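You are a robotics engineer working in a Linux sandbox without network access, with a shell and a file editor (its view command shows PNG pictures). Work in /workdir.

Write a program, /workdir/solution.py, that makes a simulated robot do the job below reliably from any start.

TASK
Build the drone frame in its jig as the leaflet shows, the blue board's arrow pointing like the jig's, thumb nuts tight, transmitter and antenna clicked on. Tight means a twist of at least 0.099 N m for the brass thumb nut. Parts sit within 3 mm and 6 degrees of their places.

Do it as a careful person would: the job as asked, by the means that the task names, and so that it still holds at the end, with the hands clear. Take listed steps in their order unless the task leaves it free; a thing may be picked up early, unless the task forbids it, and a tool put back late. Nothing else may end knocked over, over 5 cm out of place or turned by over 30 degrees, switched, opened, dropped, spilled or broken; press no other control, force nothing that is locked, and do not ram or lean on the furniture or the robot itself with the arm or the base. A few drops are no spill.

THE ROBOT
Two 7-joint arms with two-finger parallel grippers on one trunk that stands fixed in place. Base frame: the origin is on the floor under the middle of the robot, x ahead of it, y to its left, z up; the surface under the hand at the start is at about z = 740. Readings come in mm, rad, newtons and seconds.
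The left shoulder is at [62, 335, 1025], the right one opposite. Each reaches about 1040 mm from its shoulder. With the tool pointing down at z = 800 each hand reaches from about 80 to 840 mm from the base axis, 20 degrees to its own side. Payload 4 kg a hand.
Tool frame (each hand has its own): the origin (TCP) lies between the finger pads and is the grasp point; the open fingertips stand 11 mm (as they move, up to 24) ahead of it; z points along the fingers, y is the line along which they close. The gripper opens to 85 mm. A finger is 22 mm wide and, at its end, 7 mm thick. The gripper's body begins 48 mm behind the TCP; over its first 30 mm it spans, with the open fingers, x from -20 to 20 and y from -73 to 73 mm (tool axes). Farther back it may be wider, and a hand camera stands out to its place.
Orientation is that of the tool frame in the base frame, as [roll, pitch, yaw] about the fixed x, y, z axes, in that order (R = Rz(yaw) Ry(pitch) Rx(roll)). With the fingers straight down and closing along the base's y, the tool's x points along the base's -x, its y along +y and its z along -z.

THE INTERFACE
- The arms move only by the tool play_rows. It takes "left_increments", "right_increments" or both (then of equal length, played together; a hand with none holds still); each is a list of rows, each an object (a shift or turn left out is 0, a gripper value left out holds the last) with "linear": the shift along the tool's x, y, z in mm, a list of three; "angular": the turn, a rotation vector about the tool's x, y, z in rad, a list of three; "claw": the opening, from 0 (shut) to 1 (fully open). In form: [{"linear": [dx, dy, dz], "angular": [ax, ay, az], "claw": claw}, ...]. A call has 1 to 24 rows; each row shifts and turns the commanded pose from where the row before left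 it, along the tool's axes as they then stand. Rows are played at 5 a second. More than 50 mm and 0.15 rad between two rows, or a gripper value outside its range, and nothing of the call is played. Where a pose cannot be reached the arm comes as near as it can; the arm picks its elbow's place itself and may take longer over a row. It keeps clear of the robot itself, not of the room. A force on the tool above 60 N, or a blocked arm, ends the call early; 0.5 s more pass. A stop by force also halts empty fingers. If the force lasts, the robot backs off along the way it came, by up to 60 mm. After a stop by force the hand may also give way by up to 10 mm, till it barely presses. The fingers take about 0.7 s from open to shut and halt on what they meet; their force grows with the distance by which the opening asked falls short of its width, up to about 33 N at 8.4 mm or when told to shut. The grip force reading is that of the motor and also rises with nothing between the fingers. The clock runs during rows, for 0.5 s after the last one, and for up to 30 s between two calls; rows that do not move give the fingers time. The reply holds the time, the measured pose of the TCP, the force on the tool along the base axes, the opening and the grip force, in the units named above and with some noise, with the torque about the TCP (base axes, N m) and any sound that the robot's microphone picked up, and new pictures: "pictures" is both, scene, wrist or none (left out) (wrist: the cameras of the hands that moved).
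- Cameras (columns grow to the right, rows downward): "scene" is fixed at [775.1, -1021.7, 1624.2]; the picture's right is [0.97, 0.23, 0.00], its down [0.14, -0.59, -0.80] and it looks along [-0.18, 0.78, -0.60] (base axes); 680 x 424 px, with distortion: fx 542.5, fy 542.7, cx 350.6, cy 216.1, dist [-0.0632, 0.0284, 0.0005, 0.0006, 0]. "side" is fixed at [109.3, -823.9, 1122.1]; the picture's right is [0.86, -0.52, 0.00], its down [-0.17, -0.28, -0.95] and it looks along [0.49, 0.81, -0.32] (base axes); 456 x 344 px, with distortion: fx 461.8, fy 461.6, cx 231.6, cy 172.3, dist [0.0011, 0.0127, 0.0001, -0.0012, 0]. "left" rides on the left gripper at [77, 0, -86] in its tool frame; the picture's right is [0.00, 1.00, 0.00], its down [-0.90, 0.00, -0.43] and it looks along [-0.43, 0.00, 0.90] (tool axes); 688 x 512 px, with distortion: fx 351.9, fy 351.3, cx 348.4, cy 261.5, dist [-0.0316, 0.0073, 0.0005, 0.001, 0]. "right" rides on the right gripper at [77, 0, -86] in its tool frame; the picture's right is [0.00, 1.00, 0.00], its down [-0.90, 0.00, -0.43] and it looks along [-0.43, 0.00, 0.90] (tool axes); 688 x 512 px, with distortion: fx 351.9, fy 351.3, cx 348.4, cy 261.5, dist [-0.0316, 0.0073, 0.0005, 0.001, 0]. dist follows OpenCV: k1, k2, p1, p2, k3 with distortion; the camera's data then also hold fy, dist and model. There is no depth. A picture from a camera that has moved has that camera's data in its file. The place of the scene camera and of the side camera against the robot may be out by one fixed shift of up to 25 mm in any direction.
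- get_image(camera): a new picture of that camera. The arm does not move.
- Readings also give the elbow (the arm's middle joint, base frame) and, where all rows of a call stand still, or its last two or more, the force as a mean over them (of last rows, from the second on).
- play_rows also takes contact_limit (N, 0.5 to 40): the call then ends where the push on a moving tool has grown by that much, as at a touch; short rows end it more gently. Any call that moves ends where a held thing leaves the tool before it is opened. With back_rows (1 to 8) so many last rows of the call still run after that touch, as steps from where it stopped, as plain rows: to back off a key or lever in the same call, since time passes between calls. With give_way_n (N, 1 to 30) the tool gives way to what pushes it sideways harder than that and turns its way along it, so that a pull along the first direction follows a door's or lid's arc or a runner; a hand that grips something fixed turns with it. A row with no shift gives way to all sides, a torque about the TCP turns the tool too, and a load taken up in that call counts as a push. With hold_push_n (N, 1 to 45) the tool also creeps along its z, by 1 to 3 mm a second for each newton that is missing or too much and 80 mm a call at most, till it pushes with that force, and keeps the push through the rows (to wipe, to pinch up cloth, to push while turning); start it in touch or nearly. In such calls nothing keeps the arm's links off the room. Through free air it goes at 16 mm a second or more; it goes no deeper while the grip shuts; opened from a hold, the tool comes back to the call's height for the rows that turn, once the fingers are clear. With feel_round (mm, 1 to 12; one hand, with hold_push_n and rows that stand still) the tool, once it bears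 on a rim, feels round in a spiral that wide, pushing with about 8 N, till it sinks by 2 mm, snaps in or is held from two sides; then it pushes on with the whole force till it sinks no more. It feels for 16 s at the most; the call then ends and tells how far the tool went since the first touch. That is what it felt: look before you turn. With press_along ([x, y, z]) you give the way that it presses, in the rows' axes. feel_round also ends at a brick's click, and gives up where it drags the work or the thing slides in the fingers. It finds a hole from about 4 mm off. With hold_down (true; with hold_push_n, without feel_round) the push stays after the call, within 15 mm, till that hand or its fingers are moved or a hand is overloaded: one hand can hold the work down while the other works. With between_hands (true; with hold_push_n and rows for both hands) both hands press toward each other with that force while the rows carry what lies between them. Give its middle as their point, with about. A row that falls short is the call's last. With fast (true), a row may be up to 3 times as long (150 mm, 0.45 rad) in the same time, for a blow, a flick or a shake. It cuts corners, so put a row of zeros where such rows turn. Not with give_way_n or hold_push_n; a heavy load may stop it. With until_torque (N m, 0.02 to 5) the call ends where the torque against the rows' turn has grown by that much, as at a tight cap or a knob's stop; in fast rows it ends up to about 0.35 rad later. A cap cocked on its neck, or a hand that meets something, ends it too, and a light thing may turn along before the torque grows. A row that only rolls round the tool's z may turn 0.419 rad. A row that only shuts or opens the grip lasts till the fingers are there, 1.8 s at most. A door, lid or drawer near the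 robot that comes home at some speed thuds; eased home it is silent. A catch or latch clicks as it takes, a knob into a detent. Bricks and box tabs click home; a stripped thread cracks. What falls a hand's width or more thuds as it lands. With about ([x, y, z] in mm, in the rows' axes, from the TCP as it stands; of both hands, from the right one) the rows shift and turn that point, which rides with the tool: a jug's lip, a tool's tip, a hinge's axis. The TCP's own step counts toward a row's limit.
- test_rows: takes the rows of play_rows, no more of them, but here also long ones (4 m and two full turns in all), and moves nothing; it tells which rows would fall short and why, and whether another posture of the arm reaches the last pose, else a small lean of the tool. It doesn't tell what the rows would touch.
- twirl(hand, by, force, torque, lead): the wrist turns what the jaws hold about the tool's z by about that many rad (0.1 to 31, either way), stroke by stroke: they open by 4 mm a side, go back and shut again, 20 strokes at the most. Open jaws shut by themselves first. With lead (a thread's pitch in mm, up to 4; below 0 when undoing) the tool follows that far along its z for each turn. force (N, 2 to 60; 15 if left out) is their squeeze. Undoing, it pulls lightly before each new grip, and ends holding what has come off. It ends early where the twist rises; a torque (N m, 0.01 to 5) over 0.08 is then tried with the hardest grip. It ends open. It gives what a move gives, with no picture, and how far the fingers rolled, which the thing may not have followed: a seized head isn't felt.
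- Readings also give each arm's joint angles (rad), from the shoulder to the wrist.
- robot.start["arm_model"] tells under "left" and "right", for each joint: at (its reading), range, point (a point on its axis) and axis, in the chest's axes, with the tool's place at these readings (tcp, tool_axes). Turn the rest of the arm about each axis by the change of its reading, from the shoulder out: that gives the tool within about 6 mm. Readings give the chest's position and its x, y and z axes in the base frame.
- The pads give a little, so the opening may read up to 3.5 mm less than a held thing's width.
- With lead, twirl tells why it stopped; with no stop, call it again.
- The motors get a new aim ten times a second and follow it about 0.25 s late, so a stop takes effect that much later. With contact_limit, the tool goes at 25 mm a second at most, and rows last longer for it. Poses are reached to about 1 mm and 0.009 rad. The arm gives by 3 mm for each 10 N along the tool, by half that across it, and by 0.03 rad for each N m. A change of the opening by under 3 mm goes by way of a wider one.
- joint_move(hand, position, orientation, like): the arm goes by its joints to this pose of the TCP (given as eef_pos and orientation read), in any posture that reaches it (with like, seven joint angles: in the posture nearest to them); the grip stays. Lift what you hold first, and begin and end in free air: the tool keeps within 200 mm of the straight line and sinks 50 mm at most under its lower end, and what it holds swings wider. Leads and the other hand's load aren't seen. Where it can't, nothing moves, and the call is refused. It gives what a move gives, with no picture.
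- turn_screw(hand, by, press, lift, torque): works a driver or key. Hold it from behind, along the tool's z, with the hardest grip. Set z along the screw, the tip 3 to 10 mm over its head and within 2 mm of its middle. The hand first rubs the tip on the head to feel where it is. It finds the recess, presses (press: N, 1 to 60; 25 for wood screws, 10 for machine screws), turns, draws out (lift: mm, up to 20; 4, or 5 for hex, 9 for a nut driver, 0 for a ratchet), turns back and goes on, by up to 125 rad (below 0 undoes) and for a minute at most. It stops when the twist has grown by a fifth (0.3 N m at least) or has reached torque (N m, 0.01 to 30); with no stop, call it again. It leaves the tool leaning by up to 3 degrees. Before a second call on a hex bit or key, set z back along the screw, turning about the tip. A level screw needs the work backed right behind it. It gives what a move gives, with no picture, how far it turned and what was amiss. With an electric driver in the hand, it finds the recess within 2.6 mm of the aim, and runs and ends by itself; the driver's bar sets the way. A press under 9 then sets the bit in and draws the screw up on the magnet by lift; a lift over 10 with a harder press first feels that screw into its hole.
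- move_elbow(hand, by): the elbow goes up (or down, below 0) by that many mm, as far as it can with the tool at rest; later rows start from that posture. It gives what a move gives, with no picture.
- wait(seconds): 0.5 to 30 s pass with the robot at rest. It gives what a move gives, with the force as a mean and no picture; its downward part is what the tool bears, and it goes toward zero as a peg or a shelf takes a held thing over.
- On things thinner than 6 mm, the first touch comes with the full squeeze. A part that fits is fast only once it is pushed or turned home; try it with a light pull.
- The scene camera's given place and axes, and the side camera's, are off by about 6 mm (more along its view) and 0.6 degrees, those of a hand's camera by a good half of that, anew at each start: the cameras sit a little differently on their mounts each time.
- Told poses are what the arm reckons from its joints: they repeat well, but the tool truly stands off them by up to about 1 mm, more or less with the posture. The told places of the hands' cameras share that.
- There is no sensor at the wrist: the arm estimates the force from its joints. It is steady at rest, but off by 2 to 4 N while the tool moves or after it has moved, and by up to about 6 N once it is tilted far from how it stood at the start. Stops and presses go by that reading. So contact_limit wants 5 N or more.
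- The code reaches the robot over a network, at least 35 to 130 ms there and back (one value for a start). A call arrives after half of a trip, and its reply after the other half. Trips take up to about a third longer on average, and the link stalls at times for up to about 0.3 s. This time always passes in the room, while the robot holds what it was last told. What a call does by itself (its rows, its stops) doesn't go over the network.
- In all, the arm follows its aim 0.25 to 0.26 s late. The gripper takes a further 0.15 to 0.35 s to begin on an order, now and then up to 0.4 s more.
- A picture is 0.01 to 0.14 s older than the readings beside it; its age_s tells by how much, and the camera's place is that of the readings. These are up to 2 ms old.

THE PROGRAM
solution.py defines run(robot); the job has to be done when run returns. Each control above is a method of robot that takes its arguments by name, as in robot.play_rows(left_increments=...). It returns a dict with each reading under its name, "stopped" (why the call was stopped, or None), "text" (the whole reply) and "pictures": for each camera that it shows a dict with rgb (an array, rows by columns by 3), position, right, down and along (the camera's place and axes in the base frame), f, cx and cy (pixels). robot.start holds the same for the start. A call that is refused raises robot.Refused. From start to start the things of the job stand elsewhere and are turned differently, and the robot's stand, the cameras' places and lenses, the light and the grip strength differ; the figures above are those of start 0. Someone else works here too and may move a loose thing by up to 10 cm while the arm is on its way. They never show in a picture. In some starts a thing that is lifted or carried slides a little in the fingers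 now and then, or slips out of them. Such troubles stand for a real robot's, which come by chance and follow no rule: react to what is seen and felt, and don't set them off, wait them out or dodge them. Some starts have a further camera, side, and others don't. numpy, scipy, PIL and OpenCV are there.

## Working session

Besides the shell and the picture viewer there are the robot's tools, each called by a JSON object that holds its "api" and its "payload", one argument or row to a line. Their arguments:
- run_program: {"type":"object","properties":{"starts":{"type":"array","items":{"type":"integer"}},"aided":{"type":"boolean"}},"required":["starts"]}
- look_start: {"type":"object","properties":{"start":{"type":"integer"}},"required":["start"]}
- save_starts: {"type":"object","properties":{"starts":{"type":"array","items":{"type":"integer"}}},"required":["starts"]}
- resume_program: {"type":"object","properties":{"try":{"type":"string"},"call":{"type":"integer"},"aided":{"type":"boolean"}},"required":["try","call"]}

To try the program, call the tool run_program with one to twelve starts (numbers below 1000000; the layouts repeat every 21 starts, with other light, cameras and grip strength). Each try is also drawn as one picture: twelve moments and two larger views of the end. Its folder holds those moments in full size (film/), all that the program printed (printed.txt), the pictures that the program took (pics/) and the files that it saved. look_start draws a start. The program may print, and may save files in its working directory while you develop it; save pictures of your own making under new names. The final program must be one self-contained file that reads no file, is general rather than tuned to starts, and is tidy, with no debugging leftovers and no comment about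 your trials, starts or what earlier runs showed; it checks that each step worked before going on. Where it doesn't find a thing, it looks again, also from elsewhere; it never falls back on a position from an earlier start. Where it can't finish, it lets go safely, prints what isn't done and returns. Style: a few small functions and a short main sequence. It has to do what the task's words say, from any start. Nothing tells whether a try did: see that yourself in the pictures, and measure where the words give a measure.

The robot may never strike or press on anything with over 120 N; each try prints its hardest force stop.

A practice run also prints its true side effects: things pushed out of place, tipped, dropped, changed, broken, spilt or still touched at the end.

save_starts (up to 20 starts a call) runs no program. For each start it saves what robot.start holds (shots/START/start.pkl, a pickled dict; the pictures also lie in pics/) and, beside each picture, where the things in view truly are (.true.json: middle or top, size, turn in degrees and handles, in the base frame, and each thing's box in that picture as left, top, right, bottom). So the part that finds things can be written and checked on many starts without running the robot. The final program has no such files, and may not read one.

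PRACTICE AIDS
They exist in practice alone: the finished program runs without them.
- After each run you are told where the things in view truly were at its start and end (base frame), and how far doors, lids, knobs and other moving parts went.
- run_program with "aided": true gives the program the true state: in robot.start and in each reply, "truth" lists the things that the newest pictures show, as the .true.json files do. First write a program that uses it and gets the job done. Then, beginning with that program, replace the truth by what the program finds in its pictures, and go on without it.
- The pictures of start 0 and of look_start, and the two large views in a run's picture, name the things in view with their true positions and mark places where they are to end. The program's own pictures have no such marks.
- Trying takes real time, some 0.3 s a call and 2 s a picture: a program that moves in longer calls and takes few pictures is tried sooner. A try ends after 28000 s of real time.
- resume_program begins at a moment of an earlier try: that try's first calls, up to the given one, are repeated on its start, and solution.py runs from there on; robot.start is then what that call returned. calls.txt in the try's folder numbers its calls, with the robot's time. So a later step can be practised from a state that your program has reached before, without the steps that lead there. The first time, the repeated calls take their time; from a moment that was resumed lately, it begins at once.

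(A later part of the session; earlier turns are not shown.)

{"api": "run_program", "payload": {
  "starts": [228,229,212,201,217,226,213,218,223,225]
}}

```text
start 228: the program ran to its end; ended at 3846 s after 1962 calls; force stops 3, the hardest at 60 N; side effects: none; picture: runs/043_start228/film.png
truly, at the start (base frame, mm): bottom plate middle [495.0, 96.0, 765.0], turned -91.0 degrees; middle plate middle [761.0, 112.0, 765.0], turned 98.0 degrees; top plate middle [747.0, 156.0, 754.0], turned -94.0 degrees; orange motor arm middle [412.0, -66.0, 757.0], turned 6.0 degrees; orange motor arm middle [668.0, -297.0, 757.0], turned -86.0 degrees; silver motor arm middle [580.0, -286.0, 757.0], turned -51.0 degrees; silver motor arm middle [772.0, -297.0, 757.0], turned -78.0 degrees; purple spacer middle [448.0, -416.0, 755.0], turned -151.0 degrees; purple spacer middle [769.0, -475.0, 763.0], turned 117.0 degrees; purple spacer middle [712.0, -360.0, 755.0], turned -108.0 degrees; purple spacer middle [508.0, -276.0, 755.0], turned -84.0 degrees; red speed controller middle [496.0, 365.0, 754.0], turned -102.0 degrees; blue flight controller middle [461.0, 259.0, 744.0], turned -36.0 degrees; orange camera middle [833.0, 299.0, 750.0], turned 106.0 degrees; brass thumb nut middle [582.0, -520.0, 745.0], turned 162.0 degrees; brass thumb nut middle [742.0, -168.0, 754.0], turned -154.0 degrees
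truly, at the end (base frame, mm): bottom plate middle [638.0, -49.0, 789.0], turned -90.0 degrees; middle plate middle [638.0, -50.0, 783.0], turned -90.0 degrees; top plate middle [638.0, -50.0, 805.0], turned -90.0 degrees; orange motor arm middle [691.0, -117.0, 784.0], turned -39.0 degrees; orange motor arm middle [586.0, -119.0, 784.0], turned -138.0 degrees; silver motor arm middle [690.0, 20.0, 784.0], turned 41.0 degrees; silver motor arm middle [585.0, 18.0, 784.0], turned 141.0 degrees; purple spacer middle [617.0, -8.0, 789.0], turned -114.0 degrees; purple spacer middle [618.0, -91.0, 789.0], turned -162.0 degrees; purple spacer middle [659.0, -8.0, 789.0], turned -14.0 degrees; purple spacer middle [659.0, -91.0, 789.0], turned -54.0 degrees; red speed controller middle [639.0, -49.0, 777.0], turned -179.0 degrees; blue flight controller middle [638.0, -49.0, 785.0], turned -90.0 degrees; orange camera middle [639.0, -104.0, 784.0], turned -90.0 degrees; brass thumb nut middle [617.0, -91.0, 811.0], turned 171.0 degrees; brass thumb nut middle [659.0, -7.0, 811.0], turned 105.0 degrees
The frame is built.

start 229: the program ran to its end; ended at 2156 s after 965 calls; force stops 0; side effects: none; picture: runs/043_start229/film.png
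truly, at the start (base frame, mm): bottom plate middle [436.0, 299.0, 765.0], turned 77.0 degrees; middle plate middle [683.0, 186.0, 764.0], turned -134.0 degrees; top plate middle [732.0, 249.0, 756.0], turned -87.0 degrees; orange motor arm middle [555.0, -190.0, 757.0], turned 160.0 degrees; orange motor arm middle [649.0, -233.0, 757.0], turned -91.0 degrees; silver motor arm middle [404.0, -17.0, 757.0], turned -90.0 degrees; silver motor arm middle [802.0, -279.0, 757.0], turned 2.0 degrees; purple spacer middle [414.0, -235.0, 755.0], turned 36.0 degrees; purple spacer middle [792.0, -386.0, 755.0], turned 110.0 degrees; purple spacer middle [718.0, -19.0, 764.0], turned 154.0 degrees; purple spacer middle [362.0, -263.0, 755.0], turned -78.0 degrees; red speed controller middle [569.0, 364.0, 754.0], turned -90.0 degrees; blue flight controller middle [558.0, 256.0, 753.0], turned -139.0 degrees; orange camera middle [907.0, 432.0, 750.0], turned -28.0 degrees; brass thumb nut middle [556.0, -137.0, 747.0], turned 179.0 degrees; brass thumb nut middle [701.0, 56.0, 754.0], turned 70.0 degrees
truly, at the end (base frame, mm): bottom plate middle [638.0, 0.0, 789.0], turned -90.0 degrees; middle plate middle [637.0, 0.0, 783.0], turned -90.0 degrees; top plate middle [637.0, 0.0, 805.0], turned -90.0 degrees; orange motor arm middle [690.0, -69.0, 784.0], turned -41.0 degrees; orange motor arm middle [585.0, -68.0, 784.0], turned -140.0 degrees; silver motor arm middle [690.0, 69.0, 784.0], turned 40.0 degrees; silver motor arm middle [584.0, 69.0, 784.0], turned 141.0 degrees; purple spacer middle [658.0, 42.0, 789.0], turned 88.0 degrees; purple spacer middle [616.0, -42.0, 789.0], turned -176.0 degrees; purple spacer middle [659.0, -42.0, 789.0], turned 131.0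 degrees; purple spacer middle [617.0, 42.0, 789.0], turned -45.0 degrees; red speed controller middle [637.0, 0.0, 777.0], turned -90.0 degrees; blue flight controller middle [637.0, 0.0, 785.0], turned -90.0 degrees; orange camera middle [637.0, -54.0, 784.0], turned -90.0 degrees; brass thumb nut middle [659.0, -42.0, 811.0], turned -164.0 degrees; brass thumb nut middle [616.0, 42.0, 811.0], turned -51.0 degrees
The frame is built.

start 212: the program ran to its end; ended at 2756 s after 1390 calls; force stops 0; side effects: none; picture: runs/043_start212/film.png
truly, at the start (base frame, mm): bottom plate middle [452.0, 237.0, 770.0], turned 2.0 degrees; middle plate middle [677.0, 336.0, 764.0], turned -163.0 degrees; top plate middle [722.0, 372.0, 754.0], turned -91.0 degrees; orange motor arm middle [606.0, -320.0, 757.0], turned -180.0 degrees; orange motor arm middle [463.0, 103.0, 757.0], turned 91.0 degrees; silver motor arm middle [611.0, -119.0, 757.0], turned -94.0 degrees; silver motor arm middle [788.0, -167.0, 757.0], turned -6.0 degrees; purple spacer middle [526.0, -270.0, 755.0], turned 9.0 degrees; purple spacer middle [616.0, -232.0, 763.0], turned -147.0 degrees; purple spacer middle [336.0, -163.0, 755.0], turned 170.0 degrees; purple spacer middle [669.0, -55.0, 755.0], turned 61.0 degrees; red speed controller middle [460.0, 493.0, 754.0], turned -89.0 degrees; blue flight controller middle [722.0, 474.0, 744.0], turned -157.0 degrees; orange camera middle [371.0, 389.0, 750.0], turned 101.0 degrees; brass thumb nut middle [445.0, -26.0, 745.0], turned -102.0 degrees; brass thumb nut middle [421.0, -86.0, 745.0], turned 153.0 degrees
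truly, at the end (base frame, mm): bottom plate middle [638.0, 100.0, 789.0], turned 90.0 degrees; middle plate middle [638.0, 100.0, 783.0], turned -90.0 degrees; top plate middle [638.0, 100.0, 805.0], turned -90.0 degrees; orange motor arm middle [586.0, 31.0, 784.0], turned -140.0 degrees; orange motor arm middle [691.0, 31.0, 784.0], turned -40.0 degrees; silver motor arm middle [690.0, 169.0, 784.0], turned 40.0 degrees; silver motor arm middle [586.0, 169.0, 784.0], turned 140.0 degrees; purple spacer middle [617.0, 142.0, 789.0], turned 94.0 degrees; purple spacer middle [659.0, 142.0, 789.0], turned -114.0 degrees; purple spacer middle [617.0, 58.0, 789.0], turned 178.0 degrees; purple spacer middle [659.0, 58.0, 789.0], turned 64.0 degrees; red speed controller middle [638.0, 100.0, 777.0], turned -90.0 degrees; blue flight controller middle [638.0, 100.0, 785.0], turned -90.0 degrees; orange camera middle [638.0, 45.0, 784.0], turned -90.0 degrees; brass thumb nut middle [659.0, 142.0, 811.0], turned -104.0 degrees; brass thumb nut middle [617.0, 142.0, 811.0], turned 139.0 degrees
The frame is built.

start 201: the program ran to its end; ended at 1727 s after 771 calls; force stops 0; side effects: none; picture: runs/043_start201/film.png
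truly, at the start (base frame, mm): bottom plate middle [517.0, 19.0, 773.0], turned 133.0 degrees; middle plate middle [719.0, 130.0, 764.0], turned 132.0 degrees; top plate middle [752.0, 189.0, 754.0], turned -86.0 degrees; orange motor arm middle [785.0, -272.0, 757.0], turned 95.0 degrees; orange motor arm middle [416.0, -404.0, 757.0], turned -126.0 degrees; silver motor arm middle [631.0, -289.0, 757.0], turned 81.0 degrees; silver motor arm middle [701.0, -262.0, 757.0], turned 95.0 degrees; purple spacer middle [426.0, -295.0, 755.0], turned -74.0 degrees; purple spacer middle [617.0, -148.0, 764.0], turned 9.0 degrees; purple spacer middle [740.0, -540.0, 755.0], turned -17.0 degrees; purple spacer middle [589.0, -405.0, 763.0], turned -50.0 degrees; red speed controller middle [546.0, 346.0, 754.0], turned -104.0 degrees; blue flight controller middle [380.0, 111.0, 744.0], turned 80.0 degrees; orange camera middle [879.0, 244.0, 750.0], turned -48.0 degrees; brass thumb nut middle [396.0, -119.0, 745.0], turned 98.0 degrees; brass thumb nut middle [333.0, -185.0, 745.0], turned 78.0 degrees
truly, at the end (base frame, mm): bottom plate middle [638.0, -49.0, 789.0], turned 90.0 degrees; middle plate middle [638.0, -49.0, 783.0], turned -90.0 degrees; top plate middle [638.0, -50.0, 805.0], turned -91.0 degrees; orange motor arm middle [690.0, -118.0, 784.0], turned -40.0 degrees; orange motor arm middle [586.0, -118.0, 784.0], turned -140.0 degrees; silver motor arm middle [585.0, 20.0, 784.0], turned 140.0 degrees; silver motor arm middle [690.0, 19.0, 784.0], turned 40.0 degrees; purple spacer middle [658.0, -92.0, 789.0], turned -47.0 degrees; purple spacer middle [617.0, -7.0, 789.0], turned 137.0 degrees; purple spacer middle [616.0, -91.0, 789.0], turned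 -33.0 degrees; purple spacer middle [659.0, -8.0, 789.0], turned -67.0 degrees; red speed controller middle [637.0, -50.0, 777.0], turned 180.0 degrees; blue flight controller middle [638.0, -49.0, 785.0], turned -91.0 degrees; orange camera middle [638.0, -104.0, 784.0], turned -91.0 degrees; brass thumb nut middle [659.0, -92.0, 811.0], turned 64.0 degrees; brass thumb nut middle [617.0, -7.0, 811.0], turned 56.0 degrees
The frame is built.

start 217: the program ran to its end; ended at 3466 s after 1750 calls; force stops 0; side effects: none; picture: runs/043_start217/film.png
truly, at the start (base frame, mm): bottom plate middle [455.0, 236.0, 765.0], turned 84.0 degrees; middle plate middle [724.0, 339.0, 764.0], turned -18.0 degrees; top plate middle [764.0, 332.0, 754.0], turned -103.0 degrees; orange motor arm middle [352.0, -297.0, 757.0], turned 54.0 degrees; orange motor arm middle [653.0, -112.0, 757.0], turned -45.0 degrees; silver motor arm middle [694.0, -377.0, 757.0], turned 20.0 degrees; silver motor arm middle [426.0, -1.0, 757.0], turned 141.0 degrees; purple spacer middle [720.0, -304.0, 763.0], turned 3.0 degrees; purple spacer middle [582.0, -339.0, 755.0], turned -134.0 degrees; purple spacer middle [496.0, -131.0, 755.0], turned 89.0 degrees; purple spacer middle [447.0, -213.0, 755.0], turned 162.0 degrees; red speed controller middle [523.0, 498.0, 754.0], turned -113.0 degrees; blue flight controller middle [722.0, 233.0, 749.0], turned -165.0 degrees; orange camera middle [838.0, 484.0, 750.0], turned -7.0 degrees; brass thumb nut middle [488.0, -340.0, 745.0], turned 120.0 degrees; brass thumb nut middle [733.0, -215.0, 747.0], turned 43.0 degrees
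truly, at the end (base frame, mm): bottom plate middle [638.0, 100.0, 789.0], turned -90.0 degrees; middle plate middle [638.0, 100.0, 783.0], turned -90.0 degrees; top plate middle [638.0, 101.0, 805.0], turned -90.0 degrees; orange motor arm middle [586.0, 31.0, 784.0], turned -139.0 degrees; orange motor arm middle [691.0, 32.0, 784.0], turned -40.0 degrees; silver motor arm middle [586.0, 170.0, 784.0], turned 139.0 degrees; silver motor arm middle [691.0, 169.0, 784.0], turned 40.0 degrees; purple spacer middle [617.0, 142.0, 789.0], turned 51.0 degrees; purple spacer middle [617.0, 58.0, 789.0], turned -95.0 degrees; purple spacer middle [659.0, 58.0, 789.0], turned 123.0 degrees; purple spacer middle [659.0, 142.0, 789.0], turned 179.0 degrees; red speed controller middle [638.0, 100.0, 777.0], turned -90.0 degrees; blue flight controller middle [639.0, 100.0, 785.0], turned -90.0 degrees; orange camera middle [638.0, 46.0, 784.0], turned -90.0 degrees; brass thumb nut middle [617.0, 59.0, 811.0], turned 54.0 degrees; brass thumb nut middle [617.0, 143.0, 811.0], turned -7.0 degrees
The frame is built.

start 226: the program ran to its end; ended at 2929 s after 1379 calls; force stops 1, the hardest at 60 N; side effects: none; picture: runs/043_start226/film.png
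truly, at the start (base frame, mm): bottom plate middle [320.0, 191.0, 771.0], turned 50.0 degrees; middle plate middle [593.0, 265.0, 765.0], turned -86.0 degrees; top plate middle [607.0, 249.0, 754.0], turned -79.0 degrees; orange motor arm middle [340.0, -54.0, 757.0], turned -33.0 degrees; orange motor arm middle [468.0, -162.0, 757.0], turned 168.0 degrees; silver motor arm middle [363.0, -244.0, 757.0], turned 96.0 degrees; silver motor arm middle [824.0, -258.0, 757.0], turned -134.0 degrees; purple spacer middle [502.0, 39.0, 764.0], turned -53.0 degrees; purple spacer middle [688.0, -194.0, 755.0], turned 11.0 degrees; purple spacer middle [764.0, -423.0, 755.0], turned -98.0 degrees; purple spacer middle [623.0, -262.0, 755.0], turned 7.0 degrees; red speed controller middle [488.0, 385.0, 754.0], turned -90.0 degrees; blue flight controller middle [606.0, 432.0, 744.0], turned -53.0 degrees; orange camera middle [706.0, 309.0, 750.0], turned -121.0 degrees; brass thumb nut middle [567.0, -174.0, 745.0], turned -70.0 degrees; brass thumb nut middle [596.0, -347.0, 753.0], turned -1.0 degrees
truly, at the end (base frame, mm): bottom plate middle [588.0, 0.0, 789.0], turned 90.0 degrees; middle plate middle [588.0, 0.0, 783.0], turned -90.0 degrees; top plate middle [588.0, 0.0, 805.0], turned -90.0 degrees; orange motor arm middle [536.0, -69.0, 784.0], turned -139.0 degrees; orange motor arm middle [640.0, -69.0, 784.0], turned -40.0 degrees; silver motor arm middle [641.0, 68.0, 784.0], turned 40.0 degrees; silver motor arm middle [535.0, 69.0, 784.0], turned 141.0 degrees; purple spacer middle [609.0, -42.0, 789.0], turned -88.0 degrees; purple spacer middle [610.0, 42.0, 789.0], turned 34.0 degrees; purple spacer middle [567.0, -42.0, 789.0], turned -48.0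 degrees; purple spacer middle [568.0, 42.0, 789.0], turned 40.0 degrees; red speed controller middle [589.0, 0.0, 777.0], turned -90.0 degrees; blue flight controller middle [589.0, 0.0, 785.0], turned -90.0 degrees; orange camera middle [588.0, -54.0, 784.0], turned -91.0 degrees; brass thumb nut middle [609.0, -42.0, 811.0], turned 8.0 degrees; brass thumb nut middle [567.0, -42.0, 811.0], turned -101.0 degrees
The frame is built.

start 213: the program ran to its end; ended at 1990 s after 872 calls; force stops 0; side effects: none; picture: runs/043_start213/film.png
truly, at the start (base frame, mm): bottom plate middle [398.0, 135.0, 770.0], turned -28.0 degrees; middle plate middle [394.0, 369.0, 751.0], turned -99.0 degrees; top plate middle [721.0, 332.0, 754.0], turned -97.0 degrees; orange motor arm middle [655.0, -123.0, 757.0], turned -116.0 degrees; orange motor arm middle [317.0, -49.0, 757.0], turned 44.0 degrees; silver motor arm middle [363.0, -210.0, 757.0], turned 50.0 degrees; silver motor arm middle [743.0, 178.0, 757.0], turned 95.0 degrees; purple spacer middle [813.0, -210.0, 755.0], turned 94.0 degrees; purple spacer middle [480.0, -374.0, 755.0], turned -69.0 degrees; purple spacer middle [665.0, 14.0, 764.0], turned -9.0 degrees; purple spacer middle [442.0, -221.0, 755.0], turned -3.0 degrees; red speed controller middle [447.0, 490.0, 754.0], turned -88.0 degrees; blue flight controller middle [761.0, 515.0, 744.0], turned 72.0 degrees; orange camera middle [683.0, 495.0, 750.0], turned -172.0 degrees; brass thumb nut middle [687.0, -308.0, 753.0], turned -61.0 degrees; brass thumb nut middle [745.0, -133.0, 745.0], turned -53.0 degrees
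truly, at the end (base frame, mm): bottom plate middle [588.0, 100.0, 789.0], turned 90.0 degrees; middle plate middle [588.0, 100.0, 783.0], turned -90.0 degrees; top plate middle [588.0, 100.0, 805.0], turned -90.0 degrees; orange motor arm middle [640.0, 31.0, 784.0], turned -40.0 degrees; orange motor arm middle [536.0, 30.0, 784.0], turned -139.0 degrees; silver motor arm middle [536.0, 168.0, 784.0], turned 140.0 degrees; silver motor arm middle [641.0, 168.0, 784.0], turned 40.0 degrees; purple spacer middle [567.0, 142.0, 789.0], turned 131.0 degrees; purple spacer middle [567.0, 58.0, 789.0], turned -28.0 degrees; purple spacer middle [609.0, 58.0, 789.0], turned -4.0 degrees; purple spacer middle [609.0, 142.0, 789.0], turned 25.0 degrees; red speed controller middle [588.0, 100.0, 777.0], turned -90.0 degrees; blue flight controller middle [588.0, 100.0, 785.0], turned -90.0 degrees; orange camera middle [588.0, 45.0, 784.0], turned -91.0 degrees; brass thumb nut middle [567.0, 58.0, 811.0], turned -76.0 degrees; brass thumb nut middle [567.0, 142.0, 811.0], turned -127.0 degrees
The frame is built.

start 218: the program ran to its end; ended at 2036 s after 964 calls; force stops 0; side effects: none; picture: runs/043_start218/film.png
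truly, at the start (base frame, mm): bottom plate middle [449.0, 143.0, 765.0], turned 120.0 degrees; middle plate middle [641.0, 379.0, 765.0], turned 26.0 degrees; top plate middle [694.0, 333.0, 754.0], turned -110.0 degrees; orange motor arm middle [481.0, -124.0, 757.0], turned 95.0 degrees; orange motor arm middle [831.0, -209.0, 757.0], turned 61.0 degrees; silver motor arm middle [613.0, -111.0, 757.0], turned -95.0 degrees; silver motor arm middle [733.0, -78.0, 757.0], turned -175.0 degrees; purple spacer middle [636.0, -288.0, 764.0], turned 85.0 degrees; purple spacer middle [419.0, -60.0, 755.0], turned 140.0 degrees; purple spacer middle [675.0, -358.0, 755.0], turned 21.0 degrees; purple spacer middle [683.0, -144.0, 755.0], turned -87.0 degrees; red speed controller middle [503.0, 507.0, 754.0], turned -93.0 degrees; blue flight controller middle [689.0, 226.0, 752.0], turned -65.0 degrees; orange camera middle [862.0, 451.0, 750.0], turned 41.0 degrees; brass thumb nut middle [621.0, -343.0, 745.0], turned 77.0 degrees; brass thumb nut middle [800.0, -25.0, 745.0], turned -152.0 degrees
truly, at the end (base frame, mm): bottom plate middle [638.0, 100.0, 789.0], turned 90.0 degrees; middle plate middle [638.0, 100.0, 783.0], turned -90.0 degrees; top plate middle [638.0, 100.0, 805.0], turned 90.0 degrees; orange motor arm middle [691.0, 32.0, 784.0], turned -39.0 degrees; orange motor arm middle [586.0, 31.0, 784.0], turned -139.0 degrees; silver motor arm middle [691.0, 168.0, 784.0], turned 39.0 degrees; silver motor arm middle [585.0, 168.0, 784.0], turned 141.0 degrees; purple spacer middle [617.0, 142.0, 789.0], turned -22.0 degrees; purple spacer middle [660.0, 142.0, 789.0], turned -164.0 degrees; purple spacer middle [617.0, 58.0, 789.0], turned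 90.0 degrees; purple spacer middle [659.0, 58.0, 789.0], turned -64.0 degrees; red speed controller middle [638.0, 100.0, 777.0], turned -180.0 degrees; orange camera middle [638.0, 45.0, 784.0], turned -90.0 degrees; brass thumb nut middle [617.0, 58.0, 811.0], turned -89.0 degrees; brass thumb nut middle [659.0, 142.0, 811.0], turned -120.0 degrees; brass thumb nut middle [617.0, 142.0, 811.0], turned 176.0 degrees
The frame is built.

start 223: the program ran to its end; ended at 1825 s after 779 calls; force stops 0; side effects: none; picture: runs/043_start223/film.png
truly, at the start (base frame, mm): bottom plate middle [438.0, 294.0, 771.0], turned -158.0 degrees; middle plate middle [647.0, 249.0, 763.0], turned -103.0 degrees; top plate middle [725.0, 291.0, 754.0], turned -89.0 degrees; orange motor arm middle [456.0, 129.0, 757.0], turned 12.0 degrees; orange motor arm middle [414.0, 31.0, 757.0], turned -46.0 degrees; silver motor arm middle [610.0, -191.0, 757.0], turned 68.0 degrees; silver motor arm middle [752.0, -166.0, 757.0], turned 170.0 degrees; purple spacer middle [744.0, -255.0, 755.0], turned 132.0 degrees; purple spacer middle [423.0, -386.0, 755.0], turned 43.0 degrees; purple spacer middle [476.0, -92.0, 755.0], turned -88.0 degrees; purple spacer middle [442.0, -242.0, 755.0], turned 72.0 degrees; red speed controller middle [552.0, 465.0, 754.0], turned -102.0 degrees; blue flight controller middle [596.0, 371.0, 744.0], turned -102.0 degrees; orange camera middle [872.0, 397.0, 750.0], turned 157.0 degrees; brass thumb nut middle [471.0, -353.0, 745.0], turned 20.0 degrees; brass thumb nut middle [731.0, -343.0, 753.0], turned 51.0 degrees
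truly, at the end (base frame, mm): bottom plate middle [638.0, 50.0, 789.0], turned -90.0 degrees; middle plate middle [638.0, 50.0, 783.0], turned -90.0 degrees; top plate middle [638.0, 50.0, 805.0], turned -89.0 degrees; orange motor arm middle [691.0, -18.0, 784.0], turned -40.0 degrees; orange motor arm middle [587.0, -19.0, 784.0], turned -138.0 degrees; silver motor arm middle [690.0, 120.0, 784.0], turned 41.0 degrees; silver motor arm middle [585.0, 118.0, 784.0], turned 141.0 degrees; purple spacer middle [659.0, 92.0, 789.0], turned -178.0 degrees; purple spacer middle [618.0, 8.0, 789.0], turned 72.0 degrees; purple spacer middle [660.0, 8.0, 789.0], turned -66.0 degrees; purple spacer middle [617.0, 92.0, 789.0], turned 104.0 degrees; red speed controller middle [638.0, 50.0, 777.0], turned -90.0 degrees; blue flight controller middle [638.0, 50.0, 785.0], turned -90.0 degrees; orange camera middle [639.0, -4.0, 784.0], turned -90.0 degrees; brass thumb nut middle [617.0, 8.0, 811.0], turned -60.0 degrees; brass thumb nut middle [617.0, 92.0, 811.0], turned 36.0 degrees
The frame is built.

start 225: the program ran to its end; ended at 1948 s after 930 calls; force stops 0; side effects: none; picture: runs/043_start225/film.png
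truly, at the start (base frame, mm): bottom plate middle [460.0, 244.0, 765.0], turned -90.0 degrees; middle plate middle [507.0, 39.0, 757.0], turned -90.0 degrees; top plate middle [734.0, 294.0, 754.0], turned -79.0 degrees; orange motor arm middle [391.0, -205.0, 757.0], turned -98.0 degrees; orange motor arm middle [765.0, 51.0, 757.0], turned 86.0 degrees; silver motor arm middle [599.0, -182.0, 757.0], turned 87.0 degrees; silver motor arm middle [686.0, -201.0, 757.0], turned -50.0 degrees; purple spacer middle [819.0, -354.0, 755.0], turned 168.0 degrees; purple spacer middle [693.0, -3.0, 764.0], turned -49.0 degrees; purple spacer middle [490.0, -187.0, 755.0], turned -15.0 degrees; purple spacer middle [444.0, -36.0, 755.0], turned -12.0 degrees; red speed controller middle [435.0, 441.0, 754.0], turned -119.0 degrees; blue flight controller middle [560.0, 271.0, 752.0], turned 68.0 degrees; orange camera middle [875.0, 406.0, 750.0], turned 143.0 degrees; brass thumb nut middle [601.0, 102.0, 754.0], turned 143.0 degrees; brass thumb nut middle [742.0, -396.0, 745.0], turned -129.0 degrees
truly, at the end (base frame, mm): bottom plate middle [638.0, 50.0, 789.0], turned -90.0 degrees; middle plate middle [638.0, 51.0, 783.0], turned -91.0 degrees; top plate middle [638.0, 51.0, 805.0], turned 89.0 degrees; orange motor arm middle [586.0, -19.0, 784.0], turned -139.0 degrees; orange motor arm middle [690.0, -18.0, 784.0], turned -40.0 degrees; silver motor arm middle [691.0, 119.0, 784.0], turned 40.0 degrees; silver motor arm middle [586.0, 119.0, 784.0], turned 140.0 degrees; purple spacer middle [617.0, 9.0, 789.0], turned -173.0 degrees; purple spacer middle [618.0, 93.0, 789.0], turned 20.0 degrees; purple spacer middle [660.0, 92.0, 789.0], turned -1.0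 degrees; purple spacer middle [659.0, 8.0, 789.0], turned 10.0 degrees; red speed controller middle [638.0, 50.0, 777.0], turned -91.0 degrees; blue flight controller middle [638.0, 50.0, 785.0], turned -91.0 degrees; orange camera middle [637.0, -3.0, 784.0], turned -90.0 degrees; brass thumb nut middle [659.0, 92.0, 811.0], turned 126.0 degrees; brass thumb nut middle [617.0, 8.0, 811.0], turned -153.0 degrees
The frame is built.
```

```bash
cd /workdir; ./tr 043 | cut -c1-600; for r in runs/043_*; do echo -n "${r: -3}: "; grep -c "rose to the torque" $r/log.txt | tr '\n' ' '; grep "twirled ." $r/log.txt | grep -v rose | sed 's/.*about//' | tr '\n' ' '; echo -n " snaps $(grep -c "snap" $r/log.txt) fastened: "; grep -A1 -E "seated (nut|antenna|transmitter)" $r/log.txt | grep fastened | awk '{printf "%s ", $3}'; echo " swings $(grep -c "'contact_limit': 7" $r/log.txt) feel $(grep -c feel_round $r/log.txt)"; done; G="blue" ./lg 043_start218 | grep -E "seated|short"
```

```text
== 201: ; s16 nut is not where it was @988 | end 1726.6 s19
== 212: ; s0 fingers do not get round the transmitter @153; s5 top plate is not where it was @1284,1440 | end 2756.4 s19
== 213: ; s2 orange arm slipped @291; s3 silver arm slipped @370; s16 nut slipped @1091 | end 1989.8 s19
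== 217:  | end 3466.5 s19
== 218: ; s2 orange arm slipped @272; s2 orange arm is not where it was @312; s7 red board slipped @617; s7 fingers do not get round the red board @638; s18 nut slipped @1695 | end 2036.0 s19
== 223: ; s16 nut is the other way up @992 | end 1824.8 s19
== 225: ; s0 fingers do not get round the nut @185,219,245; s14 top plate slipped @882 | end 1948.2 s19
== 226: ; s3 silver arm is not where it was @295 | end 2928.6 s19
== 228: ; s0 right arm was stopped @177; s13 camera is not where it was @2581; s16 nut is the other way up @2970,2979,3510,3520 | end 3845.8 s19
== 229: ; s15 nut is not where it was @1138 | end 2156.4 s19
201: 8  snaps 2 fastened: True True True True True True  swings 0 feel 1
212: 8  snaps 2 fastened: True True True True True True  swings 0 feel 1
213: 8  snaps 2 fastened: True True True True True True  swings 0 feel 0
217: 8  snaps 2 fastened: True True True True True True  swings 1 feel 0
218: 8  snaps 2 fastened: True True True True True True  swings 0 feel 1
223: 8  snaps 2 fastened: True True True True True True  swings 3 feel 2
225: 8  snaps 2 fastened: True True True True True True  swings 0 feel 1
226: 8  snaps 2 fastened: True True True True True True  swings 0 feel 1
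228: 8  snaps 2 fastened: True True True True True True  swings 1 feel 0
229: 8  snaps 2 fastened: True True True True True True  swings 0 feel 1
706.6 short blue board -0.41 (-0.95 0.17 0.41 -0.20 0.07 0.07)
709.6 seated blue board (-0.18 -0.10 -0.20 0.71 -0.13 0.46) 0.66
```

View /workdir/runs/043_start218/film.png

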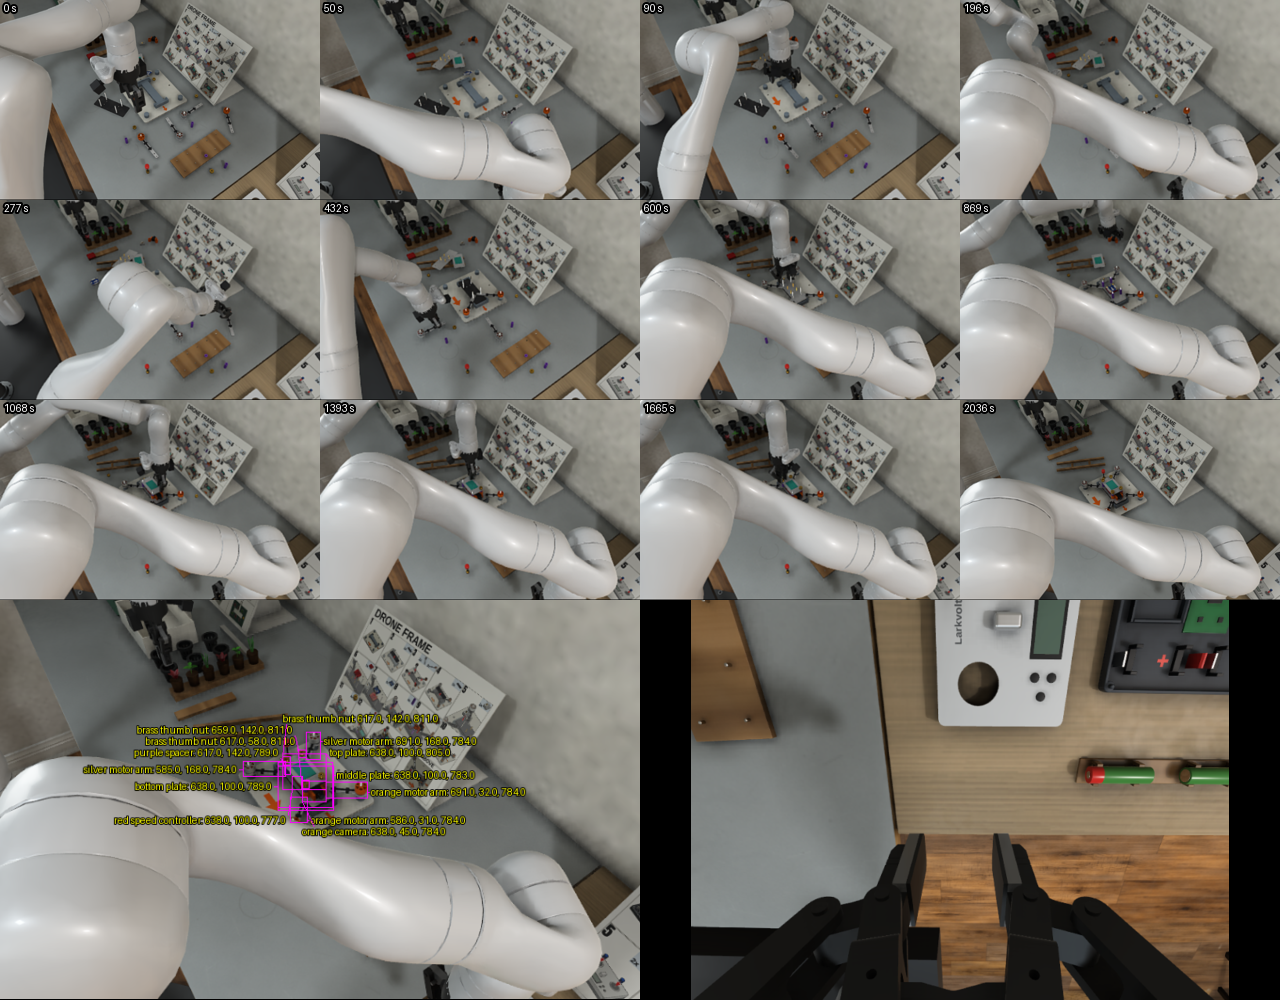

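```bash
cd /workdir; F="#\|swung\|fits \[....\]"; W=130 ./lg 043_start223 975 1030 | grep -v "$F" ; echo; W=130 ./lg 043_start228 2955 3030 | grep -v "$F"; echo; W=130 ./lg 043_start228 3500 3521 | grep  "fits\|held"; echo;  W=250 ./lg 043_start228 160 178 | grep -v "$F"; echo; for r in runs/043_*; do grep -B1 " held " $r/log.txt | grep -E "fits \[[^,]*,[^,]*,[^,]*,[^,]*\]" | python -c "
import sys
print('${r: -3}',[(max(f[:2]),round(max(f[2:])-max(f[:2]),2)) for f in (eval(l[l.index('['):]) for l in sys.stdin)])"; done
```

```text
975.4 fits [0.59, 0.58, 0.46, 0.45]
975.4 located <nut [885.29 -194.60 741.69 y-171.2 t4.2,-10.4]> 0.69
983.3 . r 5 {cl: 6} [876.50 -197.70 769.90 y8.5 l5.9,-21.9] g26.9 F[1.5, -0.5, 1.0]
984.8 grasped [-0.67, 0.0, -0.37]
992.1 fits [0.22, 0.26, 0.21, 0.27]
992.1 held (2.20 -0.05 -10.55 -171.62 -0.05 -54.11) 0.23
992.1 TROUBLE the nut is the other way up
998.1 . r 24 {cl: 15} [439.70 -0.20 861.70 y0.4 l0.0,-11.6] g15.7 F[-2.8, -1.9, -2.7]
1002.7 fits [0.28, 0.25, 0.22, 0.21]
1002.7 held (0.21 -0.07 0.25 -0.03 -0.03 -0.03) 0.18
1006.0 . r 8 {cl: 6} [462.00 -57.70 764.20 y-22.2 l18.1,44.0] g15.7 F[-1.5, -0.3, 1.3] TOUCH8"}
1019.6 again [<nut [440.71 -49.34 747.39 y29.1 t38.6,85.7]>, <nut [659.65 7.79 805.97 y135.5 t-0.0,0.0]>]
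1019.6 STEP 16 nut cpu 96
1025.2 fits [0.52, 0.55, 0.41, 0.47]
1025.2 located <nut [440.62 -48.75 747.01 y31.6 t33.3,83.7]> 0.61
1029.2 fits [0.55, 0.58, 0.39, 0.45]
1029.2 located <nut [440.77 -49.53 747.24 y31.7 t33.0,83.6]> 0.63

2957.1 . r 15 [443.30 -341.00 799.60 y-90.1 l17.6,-1.0] g27.1 F[-0.4, 2.7, 0.8] {'stops so far': '3, the hardest at 60 N'}
2957.9 . r 1 [443.40 -340.80 800.40 y-90.0 l17.5,-1.1] g27.1 F[-0.2, 3.6, 1.2] {'stops so far': '3, the hardest at 60 N'}
2957.9 fits [0.61, 0.61, 0.50, 0.46]
2957.9 located <nut [444.32 -324.49 739.65 y-45.1 t4.6,0.7]> 0.67
2960.2 . r 6 [445.40 -328.60 802.60 y-90.0 l4.5,0.8] g27.1 F[-0.1, 2.4, 1.4] {'stops so far': '3, the hardest at 60 N'}
2961.0 . r 1 [444.90 -327.60 774.20 y-90.0 l4.5,0.8] g27.1 F[-0.6, 2.8, 0.1] {'stops so far': '3, the hardest at 60 N'}
2961.7 . r 1 [444.40 -326.50 774.50 y-90.1 l4.5,0.7] g27.1 F[-1.3, 2.6, 0.4] {'stops so far': '3, the hardest at 60 N'}
2963.3 . r 5 {cl: 6} [444.70 -326.50 767.50 y-90.1 l4.5,0.7] g27.1 F[-0.7, 2.4, 1.1] {'stops so far': '3, the hardest at 60 N'}
2965.0 . r 2 [444.70 -326.50 767.50 y-90.1 l4.5,0.7] g16.1 F[-0.7, 2.4, 1.2] {'stops so far': '3, the hardest at 60 N'}
2965.0 grasped [-0.22, -0.0, -0.37]
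2969.7 . r 20 [659.40 -7.00 852.70 y22.5 l0.2,-0.0] g16.1 F[-0.4, 1.7, -0.9] {'stops so far': '3, the hardest at 60 N'}
2970.5 . r 1 [658.90 -7.10 852.40 y22.4 l0.1,0.0] g16.1 F[-0.5, 1.6, -1.1] {'stops so far': '3, the hardest at 60 N'}
2970.5 fits [0.38, 0.41, 0.29, 0.42]
2970.5 held (-0.20 -0.05 -14.31 124.63 -124.67 -5.73) 0.38
2970.5 TROUBLE the nut is the other way up
2972.6 . r 3 {cl: 15} [658.80 -7.30 855.10 y22.4 l0.1,0.0] g16.1 F[-1.3, 1.4, -0.3] {'stops so far': '3, the hardest at 60 N'}
2978.1 . r 24 [457.20 -11.60 824.90 y133.5 l42.9,42.0] g16.1 F[-0.1, 0.6, -2.0] {'stops so far': '3, the hardest at 60 N'}
2979.1 . r 2 [456.60 -12.00 779.70 y133.4 l42.9,41.9] g16.1 F[-0.7, 0.7, -1.8] {'stops so far': '3, the hardest at 60 N'}
2979.8 . r 1 [456.70 -11.90 779.70 y133.4 l42.8,41.9] g16.1 F[-0.5, 0.8, -2.1] {'stops so far': '3, the hardest at 60 N'}
2979.8 fits [0.43, 0.39, 0.50, 0.54]
2979.8 held (1.11 0.02 14.08 126.54 -127.19 -12.08) 0.62
2979.8 TROUBLE the nut is the other way up
2985.8 . r 24 {cl: 15} [457.40 -11.90 849.00 y133.4 l42.9,41.8] g16.1 F[0.4, -0.1, -1.8] {'stops so far': '3, the hardest at 60 N'
2988.2 . r move_elbow {'by': 150} [456.90 -11.70 848.50 y133.4 l42.8,41.9] g16.1 F[0.7, 0.6, -2.6] {'right hand out of reach, appr
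2993.4 . r 23 [446.80 1.10 785.40 y45.1 l-4.0,3.7] g16.1 F[0.2, 1.3, 1.2] {'stops so far': '3, the hardest at 60 N'}
2994.1 . r 1 [446.60 1.20 785.90 y45.1 l-4.0,3.7] g16.1 F[0.7, 1.8, 1.1] {'stops so far': '3, the hardest at 60 N'}
2994.1 fits [0.64, 0.61, 0.20, 0.33]
2994.1 held (-0.03 -0.04 -0.01 0.09 -0.01 -0.02) 0.66
2995.4 . r 1 [445.60 1.20 775.40 y45.1 l-4.0,3.8] g16.1 F[0.4, 2.0, 1.9] {'stops so far': '3, the hardest at 60 N'}
2997.6 . r 8 {cl: 6} [445.80 1.40 767.40 y45.1 l-4.0,3.7] g16.1 F[0.4, 2.0, 2.3] TOUCH8"}
2998.7 . r 2 [445.80 1.40 767.40 y45.1 l-4.0,3.7] g24.8 F[0.4, 2.2, 1.8] {'stops so far': '3, the hardest at 60 N'}
2999.8 . r 2 [446.00 1.30 812.40 y45.1 l-4.0,3.7] g25.3 F[0.6, 2.8, 1.1] {'stops so far': '3, the hardest at 60 N'}
3001.5 . r 2 [445.80 1.00 869.60 y45.1 l-4.0,3.7] g25.3 F[-0.9, 2.9, 0.7] {'stops so far': '3, the hardest at 60 N'}
3005.6 . r 14 [500.60 -501.20 939.20 y0.1 l0.1,0.1] g25.3 F[0.6, 2.3, 0.3] {'stops so far': '3, the hardest at 60 N'}
3009.1 . l 11 [568.20 60.50 928.50 y0.2 l0.0,0.1] g85.1 F[-0.5, -1.0, -1.1] {'stops so far': '3, the hardest at 60 N'}
3009.8 . l 1 [568.10 60.60 928.60 y0.2 l0.0,0.1] g85.1 F[-1.0, -0.6, -1.0] {'stops so far': '3, the hardest at 60 N'}
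3011.3 . l 4 [478.00 59.90 928.40 y0.2 l0.0,0.0] g85.1 F[-0.7, 0.2, -2.0] {'stops so far': '3, the hardest at 60 N'}
3012.0 . l 1 [478.10 59.80 928.40 y0.2 l0.0,0.1] g85.1 F[-0.2, 0.9, -0.9] {'stops so far': '3, the hardest at 60 N'}
3013.4 . l 4 [477.60 -60.20 927.80 y0.1 l0.0,0.1] g85.1 F[-1.3, -1.7, -0.9] {'stops so far': '3, the hardest at 60 N'}
3014.2 . l 1 [477.70 -59.60 928.30 y0.1 l0.0,0.1] g85.1 F[-0.8, -2.5, -0.5] {'stops so far': '3, the hardest at 60 N'}
3015.6 . l 3 [567.20 -59.10 927.60 y0.1 l0.0,0.2] g85.1 F[-0.3, 0.3, -0.5] {'stops so far': '3, the hardest at 60 N'}
3016.3 . l 1 [567.30 -59.00 928.10 y0.2 l0.0,0.1] g85.1 F[-0.5, 0.3, 0.1] {'stops so far': '3, the hardest at 60 N'}
3016.3 again [<nut [444.55 -0.17 740.35 y90.0 t-0.3,2.8]>, <nut [659.34 -90.98 805.81 y-90.2 t-0.0,0.1]>]
3016.3 STEP 16 nut cpu 199
3020.0 . l 8 [342.20 0.10 870.20 y-45.4 l-0.3,3.0] g85.1 F[-0.8, 0.7, 2.0] {'stops so far': '3, the hardest at 60 N'}
3020.7 . l 1 [342.60 0.30 870.40 y-45.3 l-0.3,3.0] g85.1 F[0.3, 0.0, 1.7] {'stops so far': '3, the hardest at 60 N'}
3020.7 fits [0.64, 0.53, 0.48, 0.44]
3020.7 located <nut [446.70 1.25 741.17 y90.2 t10.1,-11.0]> 0.74
3023.0 . l move_elbow {'by': 150} [342.50 0.30 870.40 y-45.3 l-0.3,3.0] g85.1 F[0.1, -0.5, -1.4] {'left hand out of reach, approac
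3026.2 . l 13 [435.40 -9.50 801.70 y-112.3 l10.1,-11.2] g27.1 F[0.8, -0.1, 0.3] {'stops so far': '3, the hardest at 60 N'}
3026.9 . l 1 [435.20 -9.50 802.20 y-112.2 l10.0,-11.3] g27.1 F[0.8, -0.7, 0.2] {'stops so far': '3, the hardest at 60 N'}
3026.9 fits [0.62, 0.60, 0.49, 0.48]
3026.9 located <nut [445.55 0.02 740.68 y90.2 t4.0,-3.9]> 0.66
3029.2 . l 6 [441.30 -4.90 803.20 y-112.3 l4.1,-4.1] g27.1 F[-0.6, -0.2, -0.6] {'stops so far': '3, the hardest at 60 N'}
3030.0 . l 1 [444.20 -2.30 775.40 y-112.3 l4.1,-4.1] g27.1 F[-1.4, -1.7, 0.0] {'stops so far': '3, the hardest at 60 N'}

3500.0 fits [0.67, 0.69, 0.47, 0.52]
3510.8 fits [0.43, 0.38, 0.24, 0.44]
3510.8 held (-0.26 0.05 -13.62 -179.90 0.00 0.78) 0.40
3520.0 fits [0.42, 0.38, 0.49, 0.54]
3520.0 held (0.26 -0.04 13.87 -179.89 0.01 3.26) 0.62

162.3 . l 8 {cl: 6} [444.80 328.60 769.60 y-90.2 l-11.4,-0.1] g15.6 F[0.3, -0.8, 1.2] TOUCH8"}
164.6 STEP 0 bottom plate cpu 60
171.7 fits [0.65, 0.64, 0.49, 0.46]
171.7 located <nut [741.92 -167.09 750.08 y-112.5 t4.0,1.1]> 0.74
174.8 fits [0.68, 0.67, 0.50, 0.50]
174.8 located <nut [742.06 -166.88 749.31 y-112.6 t3.4,1.5]> 0.71
177.2 . r 1 [742.50 -169.30 788.20 y-22.5 l3.4,1.7] g27.1 F[1.2, 1.4, 0.1] stopped in row 1 (right hand): the force on the tool passed its limit at 60 N (the readings are from after the stop); the commanded pose is now the measured one {'stops so far
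177.2 TROUBLE the right arm was stopped

201 [(0.59, -0.29), (0.59, -0.28), (0.55, -0.25), (0.57, -0.24), (0.57, -0.3), (0.6, -0.33), (0.45, -0.05), (0.48, -0.06)]
212 [(0.55, -0.2), (0.56, -0.21), (0.52, -0.19), (0.52, -0.18), (0.56, -0.22), (0.56, -0.21), (0.6, -0.31), (0.61, -0.31)]
213 [(0.55, -0.26), (0.55, -0.26), (0.57, -0.26), (0.52, -0.09), (0.61, -0.34), (0.51, -0.21), (0.56, -0.24), (0.54, -0.25), (0.54, -0.24), (0.57, -0.26), (0.58, -0.21)]
217 [(0.35, -0.05), (0.52, -0.14), (0.59, -0.24), (0.6, -0.25), (0.56, -0.23), (0.62, -0.3), (0.42, -0.1), (0.51, -0.21), (0.6, -0.3), (0.53, -0.2), (0.56, -0.24)]
218 [(0.63, -0.33), (0.54, -0.2), (0.56, -0.25), (0.4, -0.08), (0.58, -0.22), (0.58, -0.24), (0.53, -0.23), (0.55, -0.22), (0.57, -0.3), (0.6, -0.3), (0.59, -0.26), (0.61, -0.27)]
223 [(0.6, -0.29), (0.6, -0.23), (0.26, 0.01), (0.28, -0.06), (0.67, -0.34), (0.62, -0.31), (0.61, -0.29), (0.63, -0.25), (0.63, -0.28), (0.55, -0.27), (0.57, -0.3)]
225 [(0.66, -0.35), (0.61, -0.33), (0.63, -0.29), (0.63, -0.26), (0.57, -0.25), (0.6, -0.29), (0.62, -0.31), (0.63, -0.32), (0.39, -0.12), (0.39, -0.13)]
226 [(0.55, -0.18), (0.45, -0.05), (0.58, -0.28), (0.58, -0.24), (0.61, -0.3), (0.65, -0.33), (0.42, -0.22), (0.47, -0.15)]
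228 [(0.35, -0.01), (0.62, -0.27), (0.41, -0.1), (0.41, -0.1), (0.41, 0.01), (0.43, 0.11), (0.64, -0.31), (0.59, -0.24), (0.62, -0.31), (0.59, -0.26), (0.61, -0.3), (0.43, 0.01), (0.42, 0.12), (0.68, -0.34), (0.57, -0.22), (0.6, -0.28)]
229 [(0.66, -0.35), (0.64, -0.29), (0.54, -0.24), (0.53, -0.22), (0.38, -0.05), (0.43, -0.1), (0.55, -0.25), (0.57, -0.22), (0.47, -0.16), (0.48, -0.18)]
```

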